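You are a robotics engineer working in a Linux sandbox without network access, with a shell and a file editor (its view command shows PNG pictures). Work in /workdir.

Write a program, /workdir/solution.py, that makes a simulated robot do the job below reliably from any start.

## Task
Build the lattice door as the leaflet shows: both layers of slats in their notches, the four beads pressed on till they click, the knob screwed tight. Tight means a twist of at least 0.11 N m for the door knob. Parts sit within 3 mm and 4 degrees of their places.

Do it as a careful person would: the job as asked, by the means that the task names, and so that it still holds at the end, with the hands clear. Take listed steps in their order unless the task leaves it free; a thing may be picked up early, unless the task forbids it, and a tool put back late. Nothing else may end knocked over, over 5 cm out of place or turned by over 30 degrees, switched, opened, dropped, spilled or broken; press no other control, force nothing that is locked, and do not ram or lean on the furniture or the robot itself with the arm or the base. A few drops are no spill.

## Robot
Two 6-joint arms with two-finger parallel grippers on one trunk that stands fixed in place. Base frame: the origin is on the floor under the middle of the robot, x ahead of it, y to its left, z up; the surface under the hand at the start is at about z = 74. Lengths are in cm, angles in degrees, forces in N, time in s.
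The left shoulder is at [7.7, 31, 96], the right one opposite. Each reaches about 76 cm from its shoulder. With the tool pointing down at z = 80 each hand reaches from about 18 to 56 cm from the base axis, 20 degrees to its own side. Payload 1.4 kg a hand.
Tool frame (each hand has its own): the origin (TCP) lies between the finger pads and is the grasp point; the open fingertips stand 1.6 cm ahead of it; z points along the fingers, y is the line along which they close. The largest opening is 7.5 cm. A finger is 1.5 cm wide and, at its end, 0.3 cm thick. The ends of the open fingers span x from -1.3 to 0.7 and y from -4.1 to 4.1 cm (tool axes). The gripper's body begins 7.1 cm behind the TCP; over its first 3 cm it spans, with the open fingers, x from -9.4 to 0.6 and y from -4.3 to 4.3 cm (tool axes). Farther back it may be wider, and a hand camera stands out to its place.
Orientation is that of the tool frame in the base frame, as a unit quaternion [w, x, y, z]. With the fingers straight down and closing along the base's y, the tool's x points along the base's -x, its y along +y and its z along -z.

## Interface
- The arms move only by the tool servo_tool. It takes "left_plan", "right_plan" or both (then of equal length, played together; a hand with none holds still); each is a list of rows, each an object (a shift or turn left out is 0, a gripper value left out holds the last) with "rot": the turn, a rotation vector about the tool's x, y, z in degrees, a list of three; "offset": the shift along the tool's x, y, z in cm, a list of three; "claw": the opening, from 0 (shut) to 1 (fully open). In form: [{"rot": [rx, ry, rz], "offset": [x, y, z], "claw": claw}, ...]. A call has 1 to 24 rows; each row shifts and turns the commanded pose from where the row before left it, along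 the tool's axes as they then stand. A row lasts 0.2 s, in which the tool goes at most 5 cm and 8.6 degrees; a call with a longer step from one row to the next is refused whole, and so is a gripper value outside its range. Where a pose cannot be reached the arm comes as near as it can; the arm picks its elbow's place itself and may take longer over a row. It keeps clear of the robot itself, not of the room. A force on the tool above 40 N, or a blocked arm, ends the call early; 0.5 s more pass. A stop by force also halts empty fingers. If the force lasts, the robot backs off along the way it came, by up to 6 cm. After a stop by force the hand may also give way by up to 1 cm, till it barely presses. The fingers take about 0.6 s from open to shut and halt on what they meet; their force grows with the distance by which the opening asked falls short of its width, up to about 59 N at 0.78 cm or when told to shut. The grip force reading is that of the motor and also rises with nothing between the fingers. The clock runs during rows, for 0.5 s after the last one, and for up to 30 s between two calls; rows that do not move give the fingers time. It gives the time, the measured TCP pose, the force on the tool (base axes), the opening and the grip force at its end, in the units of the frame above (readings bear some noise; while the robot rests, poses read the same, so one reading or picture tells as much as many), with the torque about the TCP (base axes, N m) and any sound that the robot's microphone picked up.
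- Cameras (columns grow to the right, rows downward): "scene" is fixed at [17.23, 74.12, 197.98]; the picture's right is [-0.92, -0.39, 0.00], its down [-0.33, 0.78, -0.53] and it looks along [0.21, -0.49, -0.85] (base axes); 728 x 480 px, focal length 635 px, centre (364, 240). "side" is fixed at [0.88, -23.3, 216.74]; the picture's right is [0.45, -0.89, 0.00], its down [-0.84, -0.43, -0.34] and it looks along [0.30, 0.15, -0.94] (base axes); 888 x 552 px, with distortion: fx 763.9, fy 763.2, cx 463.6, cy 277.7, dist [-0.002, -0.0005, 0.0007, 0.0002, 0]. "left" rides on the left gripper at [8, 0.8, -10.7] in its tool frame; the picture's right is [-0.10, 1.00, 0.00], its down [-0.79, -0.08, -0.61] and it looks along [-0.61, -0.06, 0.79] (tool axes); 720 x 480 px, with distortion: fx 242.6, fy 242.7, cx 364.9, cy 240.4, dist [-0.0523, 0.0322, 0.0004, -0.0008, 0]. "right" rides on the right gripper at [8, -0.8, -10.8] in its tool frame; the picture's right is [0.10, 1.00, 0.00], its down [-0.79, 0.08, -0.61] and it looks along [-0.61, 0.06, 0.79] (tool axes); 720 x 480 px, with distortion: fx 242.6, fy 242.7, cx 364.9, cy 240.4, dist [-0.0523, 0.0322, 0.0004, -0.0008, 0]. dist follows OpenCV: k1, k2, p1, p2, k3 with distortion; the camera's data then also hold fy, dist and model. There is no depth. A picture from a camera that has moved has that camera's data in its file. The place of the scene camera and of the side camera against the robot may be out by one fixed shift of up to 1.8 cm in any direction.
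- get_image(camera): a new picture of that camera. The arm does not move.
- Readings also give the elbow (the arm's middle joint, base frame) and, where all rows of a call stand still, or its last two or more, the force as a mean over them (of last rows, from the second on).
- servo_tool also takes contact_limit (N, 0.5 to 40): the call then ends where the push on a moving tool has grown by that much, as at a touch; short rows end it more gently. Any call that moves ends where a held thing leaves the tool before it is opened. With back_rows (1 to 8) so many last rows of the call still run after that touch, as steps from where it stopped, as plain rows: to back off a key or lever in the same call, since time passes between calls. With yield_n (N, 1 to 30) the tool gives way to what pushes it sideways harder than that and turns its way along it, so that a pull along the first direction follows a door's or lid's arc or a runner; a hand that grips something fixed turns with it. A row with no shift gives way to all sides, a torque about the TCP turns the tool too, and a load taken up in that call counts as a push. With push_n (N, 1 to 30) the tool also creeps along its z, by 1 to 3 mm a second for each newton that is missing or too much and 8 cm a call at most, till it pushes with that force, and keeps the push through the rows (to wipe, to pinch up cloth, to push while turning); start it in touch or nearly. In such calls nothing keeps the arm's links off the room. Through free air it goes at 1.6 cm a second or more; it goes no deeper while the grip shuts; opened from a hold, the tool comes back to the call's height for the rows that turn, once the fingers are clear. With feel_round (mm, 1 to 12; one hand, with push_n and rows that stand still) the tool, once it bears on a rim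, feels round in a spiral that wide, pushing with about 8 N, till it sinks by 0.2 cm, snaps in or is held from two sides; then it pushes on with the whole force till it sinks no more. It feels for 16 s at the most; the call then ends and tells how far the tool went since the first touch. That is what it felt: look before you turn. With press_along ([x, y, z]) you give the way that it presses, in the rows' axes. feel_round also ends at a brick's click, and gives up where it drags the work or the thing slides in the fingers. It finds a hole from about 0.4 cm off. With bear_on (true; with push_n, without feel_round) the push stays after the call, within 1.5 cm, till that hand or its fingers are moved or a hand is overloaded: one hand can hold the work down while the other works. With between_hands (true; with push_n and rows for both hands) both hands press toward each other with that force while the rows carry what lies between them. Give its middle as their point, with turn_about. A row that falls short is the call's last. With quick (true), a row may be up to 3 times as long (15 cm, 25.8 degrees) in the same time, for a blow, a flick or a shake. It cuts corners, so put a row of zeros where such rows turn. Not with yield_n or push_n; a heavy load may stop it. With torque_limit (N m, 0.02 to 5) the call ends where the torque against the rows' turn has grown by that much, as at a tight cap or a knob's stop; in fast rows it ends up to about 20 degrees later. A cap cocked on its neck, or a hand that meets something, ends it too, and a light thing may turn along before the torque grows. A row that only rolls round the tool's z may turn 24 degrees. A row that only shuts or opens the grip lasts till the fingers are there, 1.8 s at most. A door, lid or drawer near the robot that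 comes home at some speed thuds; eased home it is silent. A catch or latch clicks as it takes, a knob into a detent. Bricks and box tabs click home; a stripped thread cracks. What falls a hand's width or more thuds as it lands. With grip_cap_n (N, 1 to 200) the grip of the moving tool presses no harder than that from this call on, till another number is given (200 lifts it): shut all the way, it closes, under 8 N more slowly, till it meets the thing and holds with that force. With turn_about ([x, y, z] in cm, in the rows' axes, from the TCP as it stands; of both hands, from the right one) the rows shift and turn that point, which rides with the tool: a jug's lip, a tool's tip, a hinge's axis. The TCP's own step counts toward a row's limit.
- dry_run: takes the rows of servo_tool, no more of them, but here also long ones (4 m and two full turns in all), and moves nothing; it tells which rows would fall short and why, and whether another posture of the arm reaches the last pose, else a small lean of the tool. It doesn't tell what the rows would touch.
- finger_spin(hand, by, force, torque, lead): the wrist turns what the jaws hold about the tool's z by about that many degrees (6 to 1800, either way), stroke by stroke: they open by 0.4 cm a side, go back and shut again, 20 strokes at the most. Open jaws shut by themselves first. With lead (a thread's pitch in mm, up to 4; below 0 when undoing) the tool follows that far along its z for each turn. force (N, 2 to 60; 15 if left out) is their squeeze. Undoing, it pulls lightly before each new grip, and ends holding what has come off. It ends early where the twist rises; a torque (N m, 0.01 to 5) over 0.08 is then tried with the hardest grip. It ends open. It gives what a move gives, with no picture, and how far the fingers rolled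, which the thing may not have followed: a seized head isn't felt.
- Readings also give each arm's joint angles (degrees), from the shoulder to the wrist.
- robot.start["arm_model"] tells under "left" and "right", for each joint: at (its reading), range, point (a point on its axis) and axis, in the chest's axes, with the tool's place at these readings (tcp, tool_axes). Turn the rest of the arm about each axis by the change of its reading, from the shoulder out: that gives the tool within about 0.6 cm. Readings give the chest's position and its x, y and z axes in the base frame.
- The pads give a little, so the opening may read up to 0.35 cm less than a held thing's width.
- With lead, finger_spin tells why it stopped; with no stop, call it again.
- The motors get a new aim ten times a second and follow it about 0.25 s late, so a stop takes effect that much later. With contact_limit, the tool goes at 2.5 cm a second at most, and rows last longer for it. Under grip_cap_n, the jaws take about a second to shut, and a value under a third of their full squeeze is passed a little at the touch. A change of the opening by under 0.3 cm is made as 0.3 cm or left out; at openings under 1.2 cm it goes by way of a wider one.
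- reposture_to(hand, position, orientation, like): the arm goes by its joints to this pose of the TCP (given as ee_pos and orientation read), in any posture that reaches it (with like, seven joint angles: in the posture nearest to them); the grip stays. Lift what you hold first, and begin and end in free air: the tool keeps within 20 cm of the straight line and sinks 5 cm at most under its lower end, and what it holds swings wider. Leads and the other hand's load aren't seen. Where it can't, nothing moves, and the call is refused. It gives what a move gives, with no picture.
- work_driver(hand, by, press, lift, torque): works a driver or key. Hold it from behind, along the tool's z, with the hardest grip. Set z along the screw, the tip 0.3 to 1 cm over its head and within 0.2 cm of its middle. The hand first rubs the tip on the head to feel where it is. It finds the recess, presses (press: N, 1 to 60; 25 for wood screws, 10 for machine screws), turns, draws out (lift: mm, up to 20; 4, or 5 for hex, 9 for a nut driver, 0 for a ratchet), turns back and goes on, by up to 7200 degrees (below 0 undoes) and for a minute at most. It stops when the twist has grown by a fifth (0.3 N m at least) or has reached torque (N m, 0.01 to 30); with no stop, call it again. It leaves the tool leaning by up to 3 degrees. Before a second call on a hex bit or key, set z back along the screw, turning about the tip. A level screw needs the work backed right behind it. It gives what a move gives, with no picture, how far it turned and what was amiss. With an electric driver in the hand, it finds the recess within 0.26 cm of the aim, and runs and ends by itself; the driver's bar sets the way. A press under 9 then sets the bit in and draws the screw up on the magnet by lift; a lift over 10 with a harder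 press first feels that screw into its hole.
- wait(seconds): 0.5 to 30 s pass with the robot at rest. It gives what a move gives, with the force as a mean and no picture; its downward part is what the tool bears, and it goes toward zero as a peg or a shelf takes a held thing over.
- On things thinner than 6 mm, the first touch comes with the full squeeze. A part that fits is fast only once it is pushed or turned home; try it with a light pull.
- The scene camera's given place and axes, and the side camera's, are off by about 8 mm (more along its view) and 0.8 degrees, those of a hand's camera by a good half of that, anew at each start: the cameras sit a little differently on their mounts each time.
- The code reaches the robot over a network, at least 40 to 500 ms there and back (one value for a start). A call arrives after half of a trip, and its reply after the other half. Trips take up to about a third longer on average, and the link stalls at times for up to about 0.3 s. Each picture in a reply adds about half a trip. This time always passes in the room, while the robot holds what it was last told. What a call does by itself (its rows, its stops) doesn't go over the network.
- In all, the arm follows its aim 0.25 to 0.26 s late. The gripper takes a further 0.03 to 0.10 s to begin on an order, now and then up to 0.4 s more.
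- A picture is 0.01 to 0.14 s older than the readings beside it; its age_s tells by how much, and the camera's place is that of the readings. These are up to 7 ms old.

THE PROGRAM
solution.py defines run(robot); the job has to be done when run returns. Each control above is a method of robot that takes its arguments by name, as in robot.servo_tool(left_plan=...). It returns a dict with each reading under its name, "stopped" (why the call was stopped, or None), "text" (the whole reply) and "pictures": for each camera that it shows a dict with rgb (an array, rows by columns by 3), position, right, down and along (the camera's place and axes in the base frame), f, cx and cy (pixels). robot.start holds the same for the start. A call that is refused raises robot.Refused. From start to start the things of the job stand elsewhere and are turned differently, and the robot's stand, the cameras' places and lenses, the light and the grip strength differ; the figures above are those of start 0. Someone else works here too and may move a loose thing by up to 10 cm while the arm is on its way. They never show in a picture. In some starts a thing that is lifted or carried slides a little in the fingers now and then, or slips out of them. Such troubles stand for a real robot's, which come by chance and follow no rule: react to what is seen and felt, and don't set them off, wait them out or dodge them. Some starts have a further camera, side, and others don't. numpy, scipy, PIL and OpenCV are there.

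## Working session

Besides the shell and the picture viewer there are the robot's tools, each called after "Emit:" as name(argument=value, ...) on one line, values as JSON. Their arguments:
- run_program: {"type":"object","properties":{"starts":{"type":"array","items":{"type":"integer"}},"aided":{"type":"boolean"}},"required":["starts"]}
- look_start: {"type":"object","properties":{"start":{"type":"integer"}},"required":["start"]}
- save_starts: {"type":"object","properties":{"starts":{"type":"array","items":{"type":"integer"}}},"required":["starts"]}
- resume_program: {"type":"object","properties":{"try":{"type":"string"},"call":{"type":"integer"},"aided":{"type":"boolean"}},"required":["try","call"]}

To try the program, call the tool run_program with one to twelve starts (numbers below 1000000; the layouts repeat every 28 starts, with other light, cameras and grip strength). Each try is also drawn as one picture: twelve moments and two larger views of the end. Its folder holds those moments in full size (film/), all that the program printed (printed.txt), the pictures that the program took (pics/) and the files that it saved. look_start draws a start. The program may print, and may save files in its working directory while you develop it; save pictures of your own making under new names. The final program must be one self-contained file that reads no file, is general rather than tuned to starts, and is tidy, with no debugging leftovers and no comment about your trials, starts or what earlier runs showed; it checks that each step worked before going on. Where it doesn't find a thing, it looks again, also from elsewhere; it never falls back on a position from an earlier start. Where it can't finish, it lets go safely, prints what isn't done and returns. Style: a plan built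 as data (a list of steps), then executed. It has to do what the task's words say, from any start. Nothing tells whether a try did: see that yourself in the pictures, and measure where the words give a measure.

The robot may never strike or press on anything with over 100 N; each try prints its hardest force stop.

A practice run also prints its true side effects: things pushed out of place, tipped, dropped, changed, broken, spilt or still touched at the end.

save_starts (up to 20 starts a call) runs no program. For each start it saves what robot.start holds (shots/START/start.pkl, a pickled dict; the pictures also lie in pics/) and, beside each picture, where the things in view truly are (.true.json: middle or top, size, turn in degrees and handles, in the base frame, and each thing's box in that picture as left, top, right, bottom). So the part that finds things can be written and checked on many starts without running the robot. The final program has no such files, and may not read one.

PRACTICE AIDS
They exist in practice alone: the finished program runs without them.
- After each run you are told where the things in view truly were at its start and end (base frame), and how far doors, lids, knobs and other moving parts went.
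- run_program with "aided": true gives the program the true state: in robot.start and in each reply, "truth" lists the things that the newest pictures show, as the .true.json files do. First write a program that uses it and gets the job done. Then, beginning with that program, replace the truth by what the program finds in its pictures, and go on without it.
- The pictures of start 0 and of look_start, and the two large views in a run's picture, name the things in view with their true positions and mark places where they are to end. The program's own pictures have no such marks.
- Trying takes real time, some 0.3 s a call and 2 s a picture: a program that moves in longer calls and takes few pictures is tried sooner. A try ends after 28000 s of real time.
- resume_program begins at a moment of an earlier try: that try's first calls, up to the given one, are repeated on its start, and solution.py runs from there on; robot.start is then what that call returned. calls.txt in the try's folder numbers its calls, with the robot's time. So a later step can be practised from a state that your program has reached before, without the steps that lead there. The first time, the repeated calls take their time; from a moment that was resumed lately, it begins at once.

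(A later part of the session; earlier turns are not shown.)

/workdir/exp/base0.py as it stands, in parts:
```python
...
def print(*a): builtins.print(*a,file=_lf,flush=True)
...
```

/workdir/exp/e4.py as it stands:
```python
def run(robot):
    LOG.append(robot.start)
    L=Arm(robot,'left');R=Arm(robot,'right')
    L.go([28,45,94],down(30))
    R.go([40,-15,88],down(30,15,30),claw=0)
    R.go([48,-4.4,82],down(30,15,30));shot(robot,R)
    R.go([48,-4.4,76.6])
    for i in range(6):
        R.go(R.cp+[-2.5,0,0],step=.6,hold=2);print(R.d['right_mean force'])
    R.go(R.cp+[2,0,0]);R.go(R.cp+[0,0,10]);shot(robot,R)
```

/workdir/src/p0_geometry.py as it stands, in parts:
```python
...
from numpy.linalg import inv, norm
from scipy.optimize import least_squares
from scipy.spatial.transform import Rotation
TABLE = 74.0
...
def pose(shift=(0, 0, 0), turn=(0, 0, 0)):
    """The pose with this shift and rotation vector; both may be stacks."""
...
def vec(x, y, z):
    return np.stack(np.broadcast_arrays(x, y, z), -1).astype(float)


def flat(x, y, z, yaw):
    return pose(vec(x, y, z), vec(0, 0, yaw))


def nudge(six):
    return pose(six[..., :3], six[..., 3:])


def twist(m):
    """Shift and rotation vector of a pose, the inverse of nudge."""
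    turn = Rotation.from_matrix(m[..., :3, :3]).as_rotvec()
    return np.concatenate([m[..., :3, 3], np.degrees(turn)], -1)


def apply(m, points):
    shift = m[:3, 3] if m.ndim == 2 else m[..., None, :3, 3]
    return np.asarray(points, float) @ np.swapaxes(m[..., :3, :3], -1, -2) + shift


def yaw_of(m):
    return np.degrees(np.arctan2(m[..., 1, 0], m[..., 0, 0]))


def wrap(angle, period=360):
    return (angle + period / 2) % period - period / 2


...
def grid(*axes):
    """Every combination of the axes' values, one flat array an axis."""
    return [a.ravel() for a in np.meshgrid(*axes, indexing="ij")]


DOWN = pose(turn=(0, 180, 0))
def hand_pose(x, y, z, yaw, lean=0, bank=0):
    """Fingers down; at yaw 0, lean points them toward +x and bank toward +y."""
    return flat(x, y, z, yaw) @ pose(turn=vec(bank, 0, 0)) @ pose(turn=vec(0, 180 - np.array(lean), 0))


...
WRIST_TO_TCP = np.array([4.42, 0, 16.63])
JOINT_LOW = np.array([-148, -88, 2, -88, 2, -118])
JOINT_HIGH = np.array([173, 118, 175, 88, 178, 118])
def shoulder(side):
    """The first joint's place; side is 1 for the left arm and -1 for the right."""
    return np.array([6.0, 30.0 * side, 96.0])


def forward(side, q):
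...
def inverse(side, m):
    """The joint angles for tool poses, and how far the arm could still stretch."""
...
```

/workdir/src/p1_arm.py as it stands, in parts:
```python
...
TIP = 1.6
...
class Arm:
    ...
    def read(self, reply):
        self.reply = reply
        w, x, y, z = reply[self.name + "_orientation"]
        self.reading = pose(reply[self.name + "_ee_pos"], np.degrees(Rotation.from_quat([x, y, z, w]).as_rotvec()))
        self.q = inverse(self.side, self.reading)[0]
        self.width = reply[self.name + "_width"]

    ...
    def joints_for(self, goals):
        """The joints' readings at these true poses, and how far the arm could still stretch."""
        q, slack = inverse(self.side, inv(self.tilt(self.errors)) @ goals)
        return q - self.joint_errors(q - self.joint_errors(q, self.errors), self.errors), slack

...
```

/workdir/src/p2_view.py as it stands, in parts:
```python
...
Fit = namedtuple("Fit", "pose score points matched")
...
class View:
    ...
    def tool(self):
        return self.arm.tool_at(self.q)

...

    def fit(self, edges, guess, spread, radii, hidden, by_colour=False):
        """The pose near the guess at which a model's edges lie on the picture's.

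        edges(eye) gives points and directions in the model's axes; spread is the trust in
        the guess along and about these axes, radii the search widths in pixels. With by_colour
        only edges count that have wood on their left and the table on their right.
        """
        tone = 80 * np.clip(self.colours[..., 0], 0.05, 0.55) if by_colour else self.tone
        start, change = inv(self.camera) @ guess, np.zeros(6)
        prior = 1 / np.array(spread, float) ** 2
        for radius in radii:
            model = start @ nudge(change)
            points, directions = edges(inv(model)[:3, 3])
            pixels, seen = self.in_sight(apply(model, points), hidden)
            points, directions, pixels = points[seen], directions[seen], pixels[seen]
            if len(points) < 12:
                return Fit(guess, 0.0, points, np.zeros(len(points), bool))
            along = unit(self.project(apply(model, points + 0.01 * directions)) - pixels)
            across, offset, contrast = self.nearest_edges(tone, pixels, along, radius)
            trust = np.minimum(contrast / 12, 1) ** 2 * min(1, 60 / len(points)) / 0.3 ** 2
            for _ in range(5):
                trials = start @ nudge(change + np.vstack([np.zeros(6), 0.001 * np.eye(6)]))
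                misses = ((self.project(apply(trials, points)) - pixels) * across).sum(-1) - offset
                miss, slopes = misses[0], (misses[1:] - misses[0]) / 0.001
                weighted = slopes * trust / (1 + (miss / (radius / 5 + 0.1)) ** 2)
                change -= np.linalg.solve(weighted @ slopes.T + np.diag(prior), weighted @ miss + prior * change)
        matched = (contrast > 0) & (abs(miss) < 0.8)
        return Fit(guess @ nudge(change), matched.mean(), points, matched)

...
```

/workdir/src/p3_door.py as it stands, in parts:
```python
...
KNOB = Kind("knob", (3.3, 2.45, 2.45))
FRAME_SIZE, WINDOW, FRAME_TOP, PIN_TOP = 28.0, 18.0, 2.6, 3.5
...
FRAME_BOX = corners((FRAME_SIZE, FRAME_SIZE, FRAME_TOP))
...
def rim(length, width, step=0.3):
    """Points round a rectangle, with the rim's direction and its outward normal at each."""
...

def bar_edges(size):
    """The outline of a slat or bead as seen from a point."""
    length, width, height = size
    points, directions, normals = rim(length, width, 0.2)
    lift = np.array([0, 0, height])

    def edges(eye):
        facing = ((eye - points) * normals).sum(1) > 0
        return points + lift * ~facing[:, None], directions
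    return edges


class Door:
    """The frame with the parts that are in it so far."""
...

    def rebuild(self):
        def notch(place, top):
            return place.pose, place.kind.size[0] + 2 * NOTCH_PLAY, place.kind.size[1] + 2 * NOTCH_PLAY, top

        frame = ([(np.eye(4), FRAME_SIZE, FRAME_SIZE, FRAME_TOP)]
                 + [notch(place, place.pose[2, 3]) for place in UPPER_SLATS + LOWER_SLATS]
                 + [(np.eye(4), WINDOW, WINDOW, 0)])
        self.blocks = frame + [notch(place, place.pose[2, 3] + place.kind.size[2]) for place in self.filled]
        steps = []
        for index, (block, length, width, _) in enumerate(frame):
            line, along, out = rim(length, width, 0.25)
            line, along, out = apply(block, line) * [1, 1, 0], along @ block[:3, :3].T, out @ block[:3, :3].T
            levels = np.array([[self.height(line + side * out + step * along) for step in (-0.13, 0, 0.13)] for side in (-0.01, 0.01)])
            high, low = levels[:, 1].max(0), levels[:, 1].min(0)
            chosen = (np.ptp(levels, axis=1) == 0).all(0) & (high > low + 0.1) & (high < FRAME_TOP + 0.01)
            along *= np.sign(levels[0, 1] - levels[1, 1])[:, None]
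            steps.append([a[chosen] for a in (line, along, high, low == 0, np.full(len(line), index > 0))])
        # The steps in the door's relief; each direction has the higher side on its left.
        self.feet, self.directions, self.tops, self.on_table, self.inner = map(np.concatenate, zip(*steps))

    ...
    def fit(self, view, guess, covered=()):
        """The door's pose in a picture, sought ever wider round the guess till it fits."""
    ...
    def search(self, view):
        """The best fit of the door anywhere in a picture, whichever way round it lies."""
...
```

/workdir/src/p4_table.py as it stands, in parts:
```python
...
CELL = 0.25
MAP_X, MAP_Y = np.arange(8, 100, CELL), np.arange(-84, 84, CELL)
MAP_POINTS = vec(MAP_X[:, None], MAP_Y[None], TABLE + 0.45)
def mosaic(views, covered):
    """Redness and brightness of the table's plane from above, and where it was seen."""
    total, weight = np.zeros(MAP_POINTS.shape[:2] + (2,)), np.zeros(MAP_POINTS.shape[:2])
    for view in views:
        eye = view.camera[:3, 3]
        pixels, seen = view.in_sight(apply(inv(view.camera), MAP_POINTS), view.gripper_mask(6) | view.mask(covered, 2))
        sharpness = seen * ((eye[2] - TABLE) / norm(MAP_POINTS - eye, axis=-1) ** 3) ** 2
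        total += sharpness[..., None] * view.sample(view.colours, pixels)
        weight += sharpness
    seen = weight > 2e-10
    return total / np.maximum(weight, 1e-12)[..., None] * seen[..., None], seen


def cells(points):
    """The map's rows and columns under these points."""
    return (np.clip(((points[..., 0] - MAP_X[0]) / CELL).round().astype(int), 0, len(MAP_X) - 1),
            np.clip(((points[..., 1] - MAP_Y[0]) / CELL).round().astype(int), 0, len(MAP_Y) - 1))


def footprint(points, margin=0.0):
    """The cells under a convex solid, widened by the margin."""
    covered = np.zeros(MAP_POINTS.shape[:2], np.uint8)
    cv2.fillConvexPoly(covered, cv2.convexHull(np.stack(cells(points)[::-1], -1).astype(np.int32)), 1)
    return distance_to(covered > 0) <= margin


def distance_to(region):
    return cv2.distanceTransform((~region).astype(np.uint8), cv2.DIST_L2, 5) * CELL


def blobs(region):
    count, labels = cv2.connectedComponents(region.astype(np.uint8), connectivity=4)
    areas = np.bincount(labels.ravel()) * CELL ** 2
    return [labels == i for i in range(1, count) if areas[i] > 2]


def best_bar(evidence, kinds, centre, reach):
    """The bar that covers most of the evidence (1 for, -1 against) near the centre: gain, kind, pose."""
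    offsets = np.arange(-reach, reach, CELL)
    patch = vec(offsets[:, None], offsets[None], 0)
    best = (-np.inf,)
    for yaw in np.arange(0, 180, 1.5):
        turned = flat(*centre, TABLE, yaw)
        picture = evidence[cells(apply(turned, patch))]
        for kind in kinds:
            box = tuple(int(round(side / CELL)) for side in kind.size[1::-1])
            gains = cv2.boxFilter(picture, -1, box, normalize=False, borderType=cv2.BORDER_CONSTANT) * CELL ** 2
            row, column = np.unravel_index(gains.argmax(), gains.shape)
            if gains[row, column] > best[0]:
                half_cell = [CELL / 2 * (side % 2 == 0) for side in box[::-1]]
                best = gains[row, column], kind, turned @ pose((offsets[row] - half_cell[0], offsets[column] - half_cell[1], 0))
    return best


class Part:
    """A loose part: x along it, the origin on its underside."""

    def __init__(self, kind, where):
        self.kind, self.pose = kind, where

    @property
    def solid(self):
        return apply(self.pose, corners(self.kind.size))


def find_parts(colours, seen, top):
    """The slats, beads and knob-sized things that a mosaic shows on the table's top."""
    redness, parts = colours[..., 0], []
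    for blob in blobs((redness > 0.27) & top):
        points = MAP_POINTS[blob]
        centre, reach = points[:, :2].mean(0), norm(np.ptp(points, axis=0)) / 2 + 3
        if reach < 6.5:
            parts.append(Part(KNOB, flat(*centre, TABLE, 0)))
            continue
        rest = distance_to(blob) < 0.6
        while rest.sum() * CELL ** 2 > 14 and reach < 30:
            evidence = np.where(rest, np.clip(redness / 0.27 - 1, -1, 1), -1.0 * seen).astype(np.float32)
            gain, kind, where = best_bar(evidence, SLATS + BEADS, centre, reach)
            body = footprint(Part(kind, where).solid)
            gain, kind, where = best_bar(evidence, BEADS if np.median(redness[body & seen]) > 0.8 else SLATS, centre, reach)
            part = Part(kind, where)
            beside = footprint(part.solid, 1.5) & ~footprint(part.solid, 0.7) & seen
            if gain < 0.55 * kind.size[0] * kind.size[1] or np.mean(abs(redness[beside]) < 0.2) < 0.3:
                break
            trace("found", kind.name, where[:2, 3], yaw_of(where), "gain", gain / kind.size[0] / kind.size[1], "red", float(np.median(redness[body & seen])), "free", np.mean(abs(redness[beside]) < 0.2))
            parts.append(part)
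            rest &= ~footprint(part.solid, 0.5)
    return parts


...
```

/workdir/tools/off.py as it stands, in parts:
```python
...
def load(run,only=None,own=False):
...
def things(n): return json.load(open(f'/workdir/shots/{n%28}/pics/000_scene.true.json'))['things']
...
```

```bash
cd /workdir; cat > tools/k2.py <<'E'
exec(open('tools/off.py').read())
import re
o=pickle.load(open('runs/011_start15/out.pkl','rb'))
rec=[]
for (y,z,yaw,lean),r in o:
    m=re.search(r"\(row (\d+): (.*?); short by ([\d.]+)",r)
    if not m: continue
    if 'body' not in m[2] or m[1]=='1':
        if 'body' not in m[2] and m[1]!='1':
            G=hand_pose(33-int(m[1]),y,z,yaw,lean);print(m[2][:22],inverse(1,G)[0],end=';') if 'joint 6' not in m[2] else 0
        continue
    x=33-int(m[1])+float(m[3]);G=hand_pose(x,y,z,yaw,lean);q=inverse(1,G)[0]
    W=apply(G,-WRIST_TO_TCP)-shoulder(1)
    rec.append((y,z,yaw,lean,x,np.hypot(*W[:2]),W[2],*q))
R=np.array(rec);print();print(len(R))
for z in(75.7,84):
  for lean in(-20,0,25):
    print(z,lean)
    for y in(-5,5,15,22,30,38,46,55):
        print('  y',y,' '.join('%4d:%.0f/%.0f'%(r[2],r[4],r[5]) for r in R if r[0]==y and r[1]==z and r[3]==lean))
pickle.dump(R,open('v/body.pkl','wb'))
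E
python3 tools/k2.py
```

```text
217
75.7 -20
  y -5 -135:28/45    0:16/40   45:20/35
  y 5 -135:28/35  -90:23/39  -45:20/38    0:16/32   45:20/28
  y 15 -135:28/27  -90:23/30  -45:20/30    0:16/25   45:20/22   90:23/17
  y 22 -135:28/21  -90:23/24  -45:20/26    0:16/21   45:20/21   90:23/17
  y 30 -135:28/17  -90:23/19  -45:20/22    0:16/20   45:20/22   90:23/19  135:27/16
  y 38  -90:23/17  -45:20/21    0:16/21   45:20/26   90:23/24  135:27/21
  y 46  -90:23/18  -45:20/23    0:16/25   45:13/27  135:23/25
  y 55  -45:14/23
75.7 0
  y -5 -135:27/42  -90:23/43  -45:21/42    0:17/38   45:21/37
  y 5 -135:27/34  -90:23/34  -45:21/34    0:17/29   45:21/29
  y 15 -135:27/26  -90:23/26  -45:22/26    0:17/22   45:21/22
  y 22 -135:27/21  -90:23/21  -45:22/22    0:20/20   45:21/19   90:23/17
  y 30  -90:23/17  -45:22/19    0:21/19   45:21/19   90:23/17
  y 38  -90:23/17  -45:22/19    0:19/20   45:21/22   90:23/21  135:27/21
  y 46  -45:22/23    0:17/22   45:16/23   90:12/21  135:23/23
  y 55 
75.7 25
  y -5 -135:25/39  -90:23/36  -45:27/38    0:31/41   45:28/42
  y 5 -135:25/31  -90:23/28  -45:27/29    0:31/33   45:28/34
  y 15 -135:25/25  -90:23/21  -45:27/23    0:31/27   45:28/26
  y 22  -90:23/17  -45:27/19    0:31/23   45:28/22
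  y 30  -90:23/17  -45:27/19    0:31/22   45:28/20   90:23/17
  y 38  -45:23/18    0:31/23   45:28/21   90:23/17
  y 46  -45:23/23    0:20/20   45:28/24   90:23/21  135:23/23
  y 55   90:19/25
84 -20
  y -5    0:18/41   45:20/35
  y 5 -135:28/35  -90:22/39  -45:20/38    0:18/33   45:20/28
  y 15 -135:28/27  -90:22/30  -45:20/30    0:18/26   45:20/23   90:22/17
  y 22 -135:28/21  -90:22/24  -45:20/26    0:18/23   45:20/21   90:22/17
  y 30 -135:28/17  -90:23/19  -45:20/22    0:19/23   45:20/22   90:23/19  135:28/17
  y 38  -90:22/17  -45:20/21    0:18/23   45:20/26   90:22/24  135:28/21
  y 46  -90:23/18  -45:20/23    0:18/27   45:15/28  135:21/24
  y 55  -45:13/23
84 0
  y -5 -135:22/40  -90:21/42  -45:20/42    0:17/38   45:20/36
  y 5 -135:22/31  -90:21/33  -45:20/33    0:17/29   45:20/28
  y 15 -135:22/22  -90:21/25  -45:20/25    0:17/22   45:20/21
  y 22 -135:22/17  -90:21/20  -45:20/21    0:18/18   45:20/18   90:21/16
  y 30  -90:21/16  -45:20/18    0:23/21   45:20/18   90:21/16
  y 38  -90:21/16  -45:20/18    0:17/18   45:21/21   90:21/20  135:22/17
  y 46  -45:20/22    0:17/22   45:14/22   90:11/21  135:20/22
  y 55 
84 25
  y -5 -135:21/37  -90:21/35  -45:21/35    0:18/36
  y 5 -135:21/29  -90:21/27  -45:21/26    0:18/27   45:21/30
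  y 15 -135:21/21  -90:21/20  -45:21/18    0:18/18   45:21/21
  y 22  -90:21/16  -45:21/14    0:21/14   45:21/16
  y 30  -90:21/16  -45:21/13    0:26/16   45:21/13   90:21/16
  y 38  -45:21/16    0:18/12   45:23/16   90:21/16
  y 46  -45:21/22    0:18/18   45:16/16   90:13/15  135:20/22
  y 55 
```

```bash
cd /workdir; cat > tools/k3.py <<'E'
exec(open('tools/off.py').read())
R=pickle.load(open('v/body.pkl','rb'))
G=hand_pose(R[:,4],R[:,0],R[:,1],R[:,2],R[:,3])
def clear(p,G):
    X0,Y0,Z0,mb,mc,mf,rc,zb,yk,xb=p
    P=np.array([(xb,4.3,zb),(xb,-4.3,zb),(0.6,yk,zb),(0.6,-yk,zb),(8,0.8,-10.7),(0,4.1,1.6),(0,-4.1,1.6)]);m=np.array([mb]*4+[mc]+[mf]*2)
    Q=apply(G,P);d=norm(np.maximum(np.stack([Q[...,0]-X0,abs(Q[...,1])-Y0,Q[...,2]-Z0],-1),0),axis=-1)-m
    c=norm(Q[:,4,:2]-shoulder(1)[:2],axis=-1)-rc
    return np.minimum(d.min(-1),c),np.c_[d,c].argmin(1)
best=None
rng=np.random.default_rng(0)
for i in range(30):
    p0=np.array([14,40,78,3,6,3,9,-5.4,5,-9.4])+rng.normal(size=10)*[2,2,3,1,1,1,.3,1,1,1]
    r=least_squares(lambda p:np.r_[clear(p,G)[0],.5*(p[[7,8,9]]-[-5.4,5,-9.4])],p0,loss='soft_l1',f_scale=.5)
    if best is None or r.cost<best.cost:best=r
print(best.x,best.cost);c,k=clear(best.x,G);print(np.percentile(c,[0,5,25,50,75,95,100]),np.bincount(k))
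for r,a,b in zip(R,c,k):
    if abs(a)>1.3:print(r[:5],round(a,1),b)
E
python3 tools/k3.py
```

```text
[19.86 44.8  96.78 -0.    0.    0.    4.11 -5.4   5.   -9.4 ] 0.0
[-0. -0. -0. -0. -0.  0.  0.] [ 5 20  2  3 95 36 56]
```

```bash
cd /workdir; sed -i 's/p0,loss=/np.clip(p0,[5,30,70,2,2,2,7,-12,0,-12],[18,50,90,9,9,9,12,0,9,-5]),bounds=([4,29,69,1.9,1.9,1.9,6.9,-13,-1,-13],[19,51,91,10,10,10,13,1,10,-4]),loss=/' tools/k3.py; python3 tools/k3.py
```

```text
[15.35 43.51 83.53  2.7   3.38  1.9   7.86 -2.67  4.57 -9.18] 23.22369867736025
[-1.97 -1.45 -0.34  0.08  0.25  0.46  1.84] [10 29 32 33 34 38 32  9]
[ -5.   75.7   0.  -20.   15.8] -1.9 5
[-5.  75.7  0.   0.  17.2] -1.5 2
[  5.   75.7   0.  -20.   15.8] -1.9 5
[ 5.  75.7  0.   0.  17.1] -1.6 2
[ 15.   75.7   0.  -20.   15.8] -1.9 5
[15.  75.7  0.   0.  17.2] -1.5 2
[ 22.   75.7   0.  -20.   15.8] -1.9 5
[ 30.   75.7   0.  -20.   15.8] -1.9 5
[ 38.   75.7   0.  -20.   15.8] -1.9 5
[ 46.   75.7   0.  -20.   15.8] -1.9 6
[46.  75.7  0.   0.  17.2] -1.5 3
[ 46.   75.7  45.  -20.   12.6] -2.0 3
[ 46.   75.7 135.    0.   22.6] 1.7 2
[ 46.   75.7 135.   25.   22.6] 1.8 0
```

```bash
cd /workdir; grep -n -i -B2 -A14 "dith\|shake\|swing" exp/e5.py exp/e4.py | head -70; grep -rn "fell short\|fall short\|falls short" runs/*/log.txt runs/*/printed.txt runs/*/calls.txt 2>/dev/null | head -5 | cut -c1-300; head -5 runs/010_start0/calls.txt | cut -c1-200; ls runs/010_start0
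```

```text
exp/e5.py-28-                rows+=L.rows(*chain('left',qt+amp*(1-i/10)*(-1)**i*np.array([.5,.7,-1,1.3,1.3,1.3])),5,8.5)+[{'offset':[0,0,0]}]
exp/e5.py-29-            rows+=L.rows(*chain('left',qt))+[{'offset':[0,0,0]}]*2
exp/e5.py:30:            L.upd(robot.servo_tool(left_plan=rows));rec(L,f'{n} dither{amp}')
exp/e5.py-31-        for d in (1,2,3,4,5,4,3,2,1,0,-1,-2,-3,-4,-5,-4,-3,-2,-1,0):
exp/e5.py-32-            L.go(*chain('left',qt+d*.15*np.array([1,-1,1,1,1,1])),hold=2);rec(L,f'{n} stair',pic=n<2)
exp/e5.py-33-        L.go(np.array(p)+[0,0,6],Rm)
exp/e5.py-34-    L.go([30,30,90],down(0))
exp/e5.py-35-    for y in(55,30,10,0):
exp/e5.py-36-      for yaw in(0,90):
exp/e5.py-37-        for z in(75.5,80,86):
exp/e5.py-38-            cp,cR=L.cp.copy(),L.cR.copy()
exp/e5.py-39-            rows=L.rows(np.array([34,y,z]),down(yaw),100,200)
exp/e5.py-40-            for x in range(32,8,-2): rows+=L.rows(np.array([x,y,z]),down(yaw))
exp/e5.py-41-            L.cp,L.cR=cp,cR
exp/e5.py-42-            d=robot.dry_run(left_plan=rows);print('DRY',y,yaw,z,[okq('left',np.array([x,y,z]),down(yaw),0)*1 for x in range(34,8,-2)],d['text'])
exp/e5.py-43-    pickle.dump(REC,open('rec.pkl','wb'));save()
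runs/009_start15/log.txt:182:DRY 30 0 75.5 [np.int64(1), np.int64(1), np.int64(1), np.int64(1), np.int64(1), np.int64(1), np.int64(1), np.int64(1), np.int64(1), np.int64(1), np.int64(1), np.int64(1), np.int64(0)] left hand would fall short: row 8, 9, 10, 11, 12, 13 (row 8: the arm would meet the rob
runs/009_start15/log.txt:183:DRY 30 0 80 [np.int64(1), np.int64(1), np.int64(1), np.int64(1), np.int64(1), np.int64(1), np.int64(1), np.int64(1), np.int64(1), np.int64(1), np.int64(1), np.int64(1), np.int64(1)] left hand would fall short: row 8, 9, 10, 11, 12, 13 (row 8: the arm would meet the robot
runs/009_start15/log.txt:184:DRY 30 0 86 [np.int64(1), np.int64(1), np.int64(1), np.int64(1), np.int64(1), np.int64(1), np.int64(1), np.int64(1), np.int64(1), np.int64(1), np.int64(1), np.int64(1), np.int64(1)] left hand would fall short: row 7, 8, 9, 10, 11, 12, 13 (row 7: the arm would meet the ro
runs/009_start15/log.txt:185:DRY 30 90 75.5 [np.int64(1), np.int64(1), np.int64(1), np.int64(1), np.int64(1), np.int64(1), np.int64(1), np.int64(1), np.int64(1), np.int64(1), np.int64(0), np.int64(0), np.int64(0)] left hand would fall short: row 7, 8, 9, 10, 11, 12, 13 (row 7: the arm would meet the
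runs/009_start15/log.txt:186:DRY 30 90 80 [np.int64(1), np.int64(1), np.int64(1), np.int64(1), np.int64(1), np.int64(1), np.int64(1), np.int64(1), np.int64(1), np.int64(1), np.int64(1), np.int64(1), np.int64(1)] left hand would fall short: row 7, 8, 9, 10, 11, 12, 13 (row 7: the arm would meet the r
1 1.4 s servo_tool
2 3.9 s servo_tool
3 5.0 s servo_tool
4 5.1 s get_image
5 6.9 s servo_tool
calls.txt
film
film.png
log.txt
pics
printed.txt
solution.py
views.pkl
```

```bash
cd /workdir; python3 - <<'E'
s=open('src/p4_table.py').read()
i=s.index('def find_parts')
s=s[:i]+'''def opened(region, width):
    """The region without all that is narrower than the width."""
    kernel = np.ones((int(width / CELL) | 1,) * 2)
    return cv2.morphologyEx(region.astype(np.uint8), cv2.MORPH_OPEN, kernel) > 0


def find_parts(redness, seen, top):
    """The slats, the beads and the knob that a mosaic shows on the table's top."""
    def surrounded(solid):
        beside = footprint(solid, 1.5) & ~footprint(solid, 0.7) & seen
        return (abs(redness[beside]) < 0.2).sum() / (beside.sum() + 1)

    parts, knobs = [], []
    for blob in blobs((redness > 0.27) & top):
        points = MAP_POINTS[blob]
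        centre, reach = points[:, :2].mean(0), norm(np.ptp(points, axis=0)) / 2 + 3
        if reach < 6.5 and surrounded(points) > 0.6:
            knobs.append((np.maximum(redness[blob] - 0.27, 0).sum(), Part(KNOB, flat(*centre, TABLE, 0))))
        rest = distance_to(blob) < 0.6
        while 6.5 < reach < 30 and rest.sum() * CELL ** 2 > 14:
            evidence = np.where(rest, np.clip(redness / 0.27 - 1, -1, 1), -1.0 * seen).astype(np.float32)
            _, part = best_bar(evidence, SLATS + BEADS, centre, reach)
            dark = np.percentile(redness[footprint(part.solid)], 75) > 0.76
            gain, part = best_bar(evidence, BEADS if dark else SLATS, centre, reach)
            if gain < 0.55 * np.prod(part.kind.size[:2]) or surrounded(part.solid) < 0.3:
                break
            trace("found", part.kind.name, part.pose[:2, 3], yaw_of(part.pose), "gain", gain / np.prod(part.kind.size[:2]), "red", float(np.percentile(redness[footprint(part.solid)], 75)), "free", surrounded(part.solid))
            parts.append(part)
            rest &= ~footprint(part.solid, 0.5)
    trace("knobs", [(round(float(a), 1), k.pose[:2, 3]) for a, k in knobs])
    return parts + [knob for _, knob in sorted(knobs, key=lambda pair: -pair[0])[:1]]


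class Table:
    """What a survey shows: the top, the loose parts on it and the tall things to keep off."""

    def __init__(self, views, door):
        colours, seen = mosaic(views, [door.solid])
        bare = seen & (abs(colours[..., 0]) < 0.13) & (colours[..., 1] < 0.45)
        wide = [blob for blob in blobs(opened(bare, 4)) if blob.sum() * CELL ** 2 > 200]
        self.top = footprint(MAP_POINTS[np.any(wide, axis=0)])
        self.parts = find_parts(colours[..., 0], seen, self.top)
        known = [bare, ~self.top, footprint(door.solid, 3)] + [footprint(part.solid, 1.5) for part in self.parts]
        self.to_tall = distance_to(opened(~np.any(known, axis=0), 4))
        self.to_edge = distance_to(~self.top)
'''
s=s.replace("""near the centre: gain, kind, pose.""","""near the centre, with its gain.""")
s=s.replace("best = gains[row, column], kind, turned @ pose((offsets[row] - half_cell[0], offsets[column] - half_cell[1], 0))",
"middle = offsets[row] - half_cell[0], offsets[column] - half_cell[1], 0\n                best = gains[row, column], Part(kind, turned @ pose(middle))")
s=s.replace("""        sharpness = seen * ((eye[2] - TABLE) / norm(MAP_POINTS - eye, axis=-1) ** 3) ** 2
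""","""        sharpness = seen * ((eye[2] - TABLE) / norm(MAP_POINTS - eye, axis=-1) ** 3) ** 2
        sharpness *= np.where(MAP_Y * view.arm.side > -10, 1, 0.1)
""")
open('src/p4_table.py','w').write(s)
s=open('src/p3_door.py').read()
s=s.replace('''    def rebuild(self):''','''    @property
    def solid(self):
        return apply(self.pose, FRAME_BOX)

    def rebuild(self):''')
open('src/p3_door.py','w').write(s)
E
cat > tools/t4.py <<'E'
exec(open('tools/off.py').read())
ims=[];C=pickle.load(open('v/cal.pkl','rb'));G=[];K=[]
def trace(*a):G.append((a[1],a[5],a[7],a[9])) if a[0]=='found' else K.append(a[1])
for n in C:
    arms,V=load(f'runs/010_start{n}')
    for a,e in zip(arms,C[n][0]):a.errors=e
    D=Door();D.pose=C[n][1];t=time.time();Tb=Table(V[:6]+V[12:18],D);P=Tb.parts
    T=things(n)[1:];bad=[];E=[]
    for p in P:
        k=min(T,key=lambda o:norm(np.array(o['centre'][:2])-p.pose[:2,3]));d=norm(np.array(k['centre'][:2])-p.pose[:2,3])
        if p.kind.name not in k['name'] or d>3:bad.append((p.kind.name,p.pose[:2,3],k['name'],round(d,1)))
        else:E.append(d)
    print(n,len(E),'max %.1f'%max(E),bad,'%.1fs'%(time.time()-t),K[-1])
    im=np.dstack([(Tb.to_tall==0)*255,Tb.top*128,np.any([footprint(p.solid) for p in P]+[footprint(D.solid)],0)*255])
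    ims.append(im[::-2,::-2].astype(np.uint8))
for k in SLATS+BEADS:
    g=np.array([x[1:] for x in G if x[0]==k.name]);print(k.name,g.min(0),g.max(0))
cv2.imwrite('v/a.png',np.vstack([np.hstack(ims[i:i+4]) for i in(0,4,8)]))
E
python3 tools/t4.py
```

```text
0 15 max 1.7 [] 2.2s [(10.7, array([36.03,  0.93]))]
5 15 max 2.0 [] 2.3s [(11.8, array([33.8 , 34.82])), (1.3, array([ 97.27, -16.26]))]
6 15 max 1.1 [] 2.4s [(7.7, array([45.96,  9.78]))]
12 15 max 0.9 [] 2.1s [(10.8, array([29.74,  8.08]))]
15 15 max 0.8 [] 2.3s [(10.9, array([20.95, 43.32]))]
22 15 max 1.1 [] 2.4s [(12.4, array([42.57, 54.17]))]
25 15 max 2.5 [] 2.1s [(8.2, array([33.26, 34.31]))]
26 15 max 0.8 [] 2.1s [(10.6, array([35.69, 50.17])), (1.5, array([94.5 , 18.27]))]
27 15 max 1.2 [] 2.4s [(9.6, array([30.14, 25.74]))]
7 15 max 0.6 [] 2.2s [(9.9, array([33.71, 49.79])), (0.3, array([ 94.37, -32.35]))]
10 15 max 1.5 [] 2.0s [(12.2, array([36.4 , 47.67]))]
3 15 max 1.2 [('long slat', array([19.77, 36.5 ]), 'door knob', np.float64(8.4))] 2.7s [(14.4, array([27.66, 39.39])), (1.3, array([78.59, 34.  ]))]
long slat [0.8  0.55 0.6 ] [0.95 0.61 1.  ]
medium slat [0.8  0.52 0.91] [0.95 0.6  1.  ]
short slat [0.8  0.52 0.95] [0.95 0.6  1.  ]
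long bead [0.98 0.85 0.98] [1.04 1.01 1.  ]
short bead [0.94 0.83 0.9 ] [1.04 1.   1.  ]
```

View /workdir/v/a.png

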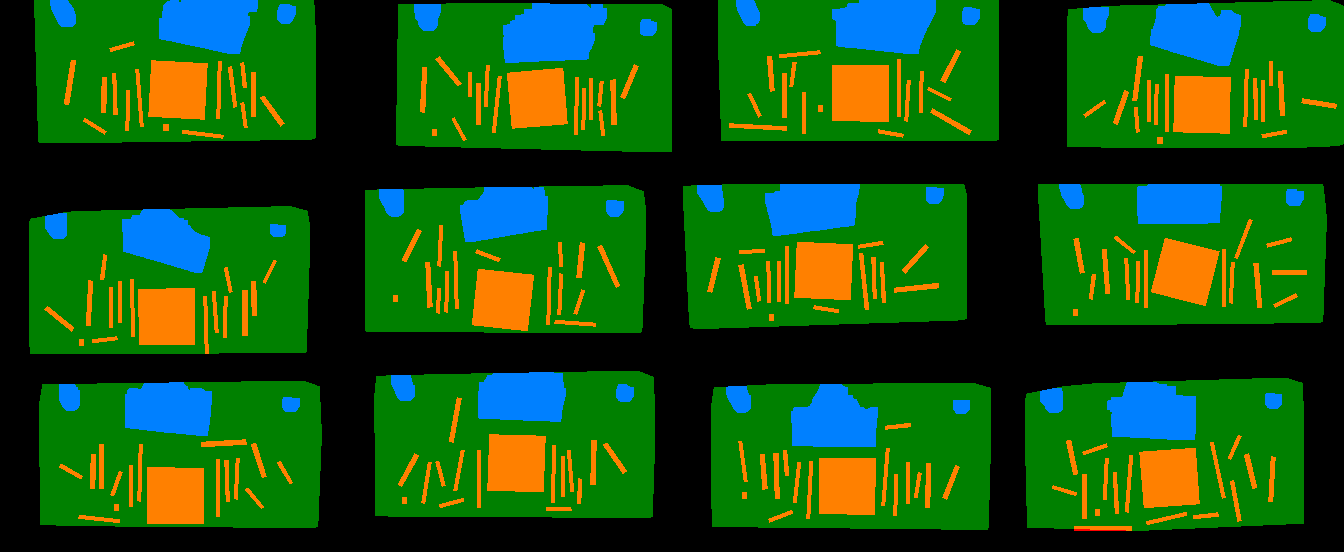

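```bash
cd /workdir; python3 - <<'E'
s=open('src/p4_table.py').read()
s=s.replace("> 0.76","> 0.72")
s=s.replace("self.parts = find_parts(colours[..., 0], seen, self.top)","self.to_edge = distance_to(~self.top)\n        self.parts = [part for part in find_parts(colours[..., 0], seen, self.to_edge > 0.5)\n                      if self.to_edge[cells(part.pose[:3, 3])] > 1.6]")
s=s.replace("        self.to_tall = distance_to(opened(~np.any(known, axis=0), 4))\n        self.to_edge = distance_to(~self.top)\n","        self.to_tall = distance_to(opened(~np.any(known, axis=0), 4))\n")
s=s.replace("for _, knob in sorted(knobs, key=lambda pair: -pair[0])[:1]]","for size, knob in sorted(knobs, key=lambda pair: -pair[0])[:1] if size > 3]")
open('src/p4_table.py','w').write(s)

s=open('src/p3_door.py').read()
s=s.replace('''def bar_edges(size):
    """The outline of a slat or bead as seen from a point."""
    length, width, height = size
    points, directions, normals = rim(length, width, 0.2)
    lift = np.array([0, 0, height])

    def edges(eye):
        facing = ((eye - points) * normals).sum(1) > 0
        return points + lift * ~facing[:, None], directions
    return edges
''','''def bar_edges(size, eye, outline_only=True):
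    """The outline of a slat or bead as seen from the eye, or the rim of its top."""
    points, directions, normals = rim(*size[:2], 0.2)
    at_foot = outline_only & (((eye - points) * normals).sum(1) > 0)
    return points + vec(0, 0, size[2] * ~at_foot), directions
''')
open('src/p3_door.py','w').write(s)

s=open('src/p2_view.py').read()
s=s.replace("def fit(self, edges, guess, spread, radii, hidden, by_colour=False):","def fit(self, edges, guess, spread, radii, hidden, by_colour=False, pivot=(0, 0, 0)):")
s=s.replace("""        the guess along and about these axes, radii the search widths in pixels. With by_colour
        only edges count that have wood on their left and the table on their right.""","""        the guess along these axes and about them at the pivot, radii the search widths in pixels.
        With by_colour only edges count that have wood on their left and the table on their right.""")
s=s.replace("start, change = inv(self.camera) @ guess, np.zeros(6)","start, back, change = inv(self.camera) @ guess @ pose(pivot), inv(pose(pivot)), np.zeros(6)")
s=s.replace("model = start @ nudge(change)\n","model = start @ nudge(change) @ back\n")
s=s.replace("0.001 * np.eye(6)]))\n","0.001 * np.eye(6)])) @ back\n")
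s=s.replace("return Fit(guess @ nudge(change), matched.mean(), points, matched)","return Fit(self.camera @ start @ nudge(change) @ back, matched.mean(), points, matched)")
open('src/p2_view.py','w').write(s)
E
cat > src/p5_reach.py <<'E'
# ---------------------------------------------------------------- reach

CARRY = 7.0
PARK = {side: hand_pose(28, 45 * side, 95, 20 * side) for side in (1, -1)}
# Points of the hand in tool axes: those that can meet the room, with their radii ...
HAND = np.array([(-9.4, 4.3, -5.4), (-9.4, -4.3, -5.4), (0.6, 4.6, -5.4), (0.6, -4.6, -5.4), (8, 0, -10.7)])
HAND_RADII = np.array([0.3, 0.3, 0.3, 0.3, 3.0])
# ... and those that the robot keeps off its own plate, whose upper front corner follows.
GUARDED = np.array([(-9.2, 4.3, -2.7), (-9.2, -4.3, -2.7), (0.6, 4.6, -2.7), (0.6, -4.6, -2.7), (8, 0, -10.7), (0, 0, TIP)])
PLATE = np.array([15.4, 43.5, 83.5])


def raised(poses, height):
    return pose((0, 0, height)) @ poses


def spine(kind):
    """Points along the underside of a part."""
    return vec(np.linspace(-0.5, 0.5, 9) * kind.size[0], 0, 0)


def to_plate(points):
    return norm(np.maximum(abs(points) - PLATE, 0), axis=-1).min(-1)


class Reach:
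    """Tells how much room a hand has at its poses, and finds ways between them."""

    def __init__(self, door, table):
        self.door, self.table = door, table

    def room(self, arm, tools, load=None):
        """The least margin in cm to the arm's limits, the robot and the things around; load is in tool axes."""
        q, slack = arm.joints_for(tools)
        hand = apply(tools, HAND)
        margins = [slack - 0.8, (np.minimum(q - JOINT_LOW, JOINT_HIGH - q).min(-1) - 4) / 3,
                   to_plate(apply(forward(arm.side, q), GUARDED)) - 3.2,
                   norm((hand[..., -1, :] - shoulder(arm.side))[..., :2], axis=-1) - 9.5]
        if self.table:
            over_door = abs(apply(inv(self.door.pose), hand)[..., :2]).max(-1) < FRAME_SIZE / 2 + HAND_RADII + 1
            margins.append(3 * (hand[..., 2] - HAND_RADII - TABLE - np.where(over_door, PIN_TOP + 0.2, 1.3)).min(-1))
            margins.append((self.table.to_tall[cells(hand)] - HAND_RADII - 1.5).min(-1))
        if load is not None:
            load = apply(tools, load)
            margins += [to_plate(load) - 2.5, self.table.to_tall[cells(load)].min(-1) - 2]
        return np.min(margins, axis=0)

    def way(self, arm, start, end, load=None):
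        """Poses that swing the hand round its shoulder from start to end, bulging where that needs room."""
        def polar(tool):
            x, y, z = tool[:3, 3] - shoulder(arm.side)
            azimuth, yaw = np.degrees(np.arctan2(y, x)), np.degrees(np.arctan2(-tool[0, 1], tool[1, 1]))
            tilt = twist(inv(flat(0, 0, 0, yaw)) @ tool @ inv(DOWN))[3:]
            return np.array([np.hypot(x, y), azimuth, z, wrap(yaw - azimuth), *tilt])

        first, last = polar(start), polar(end)
        count = int(max(norm(end[:3, 3] - start[:3, 3]) / 3.2, norm(last[3:] - first[3:]) / 6)) + 2
        share = np.arange(1, count + 1) / count
        outward, upward = grid(np.arange(-14, 15, 2), [0, 3, 6, 10])
        bulge = np.minimum(1.3 * np.sin(np.pi * share), 1)
        radius, azimuth, z, yaw, *tilt = (first + share[:, None] * (last - first)).T
        ways = (pose(shoulder(arm.side)) @ flat(0, 0, 0, azimuth)
                @ flat(radius + outward[:, None] * bulge, 0, z + upward[:, None] * bulge, yaw) @ pose(turn=vec(*tilt)) @ DOWN)
        lack = np.maximum(0.5 - self.room(arm, ways, load)[:, :-1], 0)
        best = np.argmin(20 * lack.max(1) + 5 * lack.mean(1) + 0.1 * (abs(outward) + upward))
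        trace("way", count, outward[best], upward[best], "lack", lack[best].max())
        return ways[best]


def strain(room):
    """The cost of working with so little room."""
    return np.where(room >= 0, 2 / (np.maximum(room, 0) + 0.6), np.inf)


# ---------------------------------------------------------------- choosing grasps

HALF_TURNS = flat(0, 0, 0, [0, 180])
GRIP_PLAY = 1.1
# A way to take a part: it lies at origin, turned so that its +x end is on the camera's side of the hand.
Grasp = namedtuple("Grasp", "cost arm part origin tool turn")


def bar_grasps(kind):
    """Tool poses in a bar's axes, where along it the fingertips are, and their costs."""
    inset, lean = grid(np.arange(1.5, kind.size[0] - 1.4, 0.8), np.arange(-15, 46, 5))
    along = kind.size[0] / 2 - inset
    tools = hand_pose(along + 1.2 * np.sin(np.radians(lean)), 0, 1.72, 180, lean)
    return tools, along, abs(lean - 8) / 15 + abs(inset - 7) / 3


class Chooser:
    """Weighs the ways to take parts from the table and to bring them to their places."""

    def __init__(self, arms, reach):
        self.arms, self.reach, self.door, self.table = arms, reach, reach.door, reach.table

    def others(self, part):
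        """The distance to everything else that lies on the table."""
        solids = [self.door.solid] + [other.solid for other in self.table.parts if other is not part]
        return distance_to(np.any([footprint(solid) for solid in solids], axis=0))

    def taking(self, arm, kind, origins, tools, others):
        """The costs of these grasps on a part that lies at these origins."""
        poses = origins[..., None, :, :] @ tools
        room = np.minimum(self.reach.room(arm, poses), self.reach.room(arm, raised(poses, CARRY)))
        fingers = vec(*grid([-1.2, 0.5], np.array([-1, 1]) * (kind.size[1] + GRIP_PLAY + 0.5) / 2, 0.8))
        gap = others[cells(apply(poses, fingers))].min(-1)
        return strain(room) + np.where(gap > 0.2, 5 * np.maximum(1 - gap, 0), np.inf)

    def placing(self, arm, place):
        """The costs of a bar's grasps at a place, for both ways round."""
        tools, along, costs = bar_grasps(place.kind)
        seats = (self.door.pose @ place.pose @ HALF_TURNS)[:, None]
        stages = [seats @ tools, raised(seats @ tools, CARRY - place.pose[2, 3]), seats @ entry(place) @ tools]
        room = np.min([self.reach.room(arm, poses) for poses in stages], axis=0)
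        fits = (abs(along - place.middle) <= place.leeway) & (place.kind.size[0] / 2 - along < 9)
        return np.where(fits, costs + 2 * strain(room), np.inf)

    def best(self, part, place, others):
        """The cheapest grasp that brings a part straight to a place, or that just takes it."""
        tools, _, costs = bar_grasps(part.kind)
        origins, options = part.pose @ HALF_TURNS, []
        for arm in self.arms:
            onward = self.placing(arm, place) if place else costs[None]
            total = self.taking(arm, part.kind, origins, tools, others)[:, None] + onward
            end, turn, index = np.unravel_index(total.argmin(), total.shape)
            options.append(Grasp(total.min(), arm, part, origins[end], tools[index], HALF_TURNS[turn]))
        return min(options, key=lambda grasp: grasp.cost)

    def part_for(self, places):
        """The part for the first of these places of one kind, leaving fit parts for the others."""
        parts = [part for part in self.table.parts if part.kind == places[0].kind]
        if not parts:
            return None
        costs = np.zeros((len(places), len(parts)))
        for column, part in enumerate(parts):
            others = self.others(part)
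            detour = 40 + min(self.best(part, None, others).cost, 40)
            costs[:, column] = [min(self.best(part, place, others).cost, detour) for place in places]
        costs[0] *= 1.1
        trace("costs", costs[0])
        return parts[linear_sum_assignment(costs[:len(parts)])[1][0]]
E
sed -i 's/from scipy.optimize import least_squares/from scipy.optimize import least_squares, linear_sum_assignment/' src/p0_geometry.py; python3 tools/t4.py | cut -c1-60 | head -12
```

```text
0 15 max 1.7 [] 2.4s [(10.7, array([36.03,  0.93]))]
5 15 max 2.0 [] 2.5s [(11.8, array([33.8 , 34.82])), (1.0, a
6 15 max 1.1 [] 2.4s [(7.7, array([45.96,  9.78]))]
12 15 max 0.9 [] 2.3s [(10.8, array([29.74,  8.08]))]
15 15 max 0.8 [] 2.3s [(10.9, array([20.95, 43.32]))]
22 15 max 1.1 [] 2.5s [(12.4, array([42.57, 54.17]))]
25 15 max 2.5 [] 2.4s [(8.2, array([33.26, 34.31]))]
26 15 max 0.8 [] 2.3s [(10.6, array([35.69, 50.17])), (1.5, 
27 15 max 1.2 [] 2.3s [(9.6, array([30.14, 25.74]))]
7 15 max 0.6 [] 2.4s [(9.9, array([33.71, 49.79])), (0.3, ar
10 15 max 1.5 [] 2.4s [(12.2, array([36.4 , 47.67]))]
3 15 max 1.2 [] 3.0s [(14.4, array([27.66, 39.39])), (1.3, a
```

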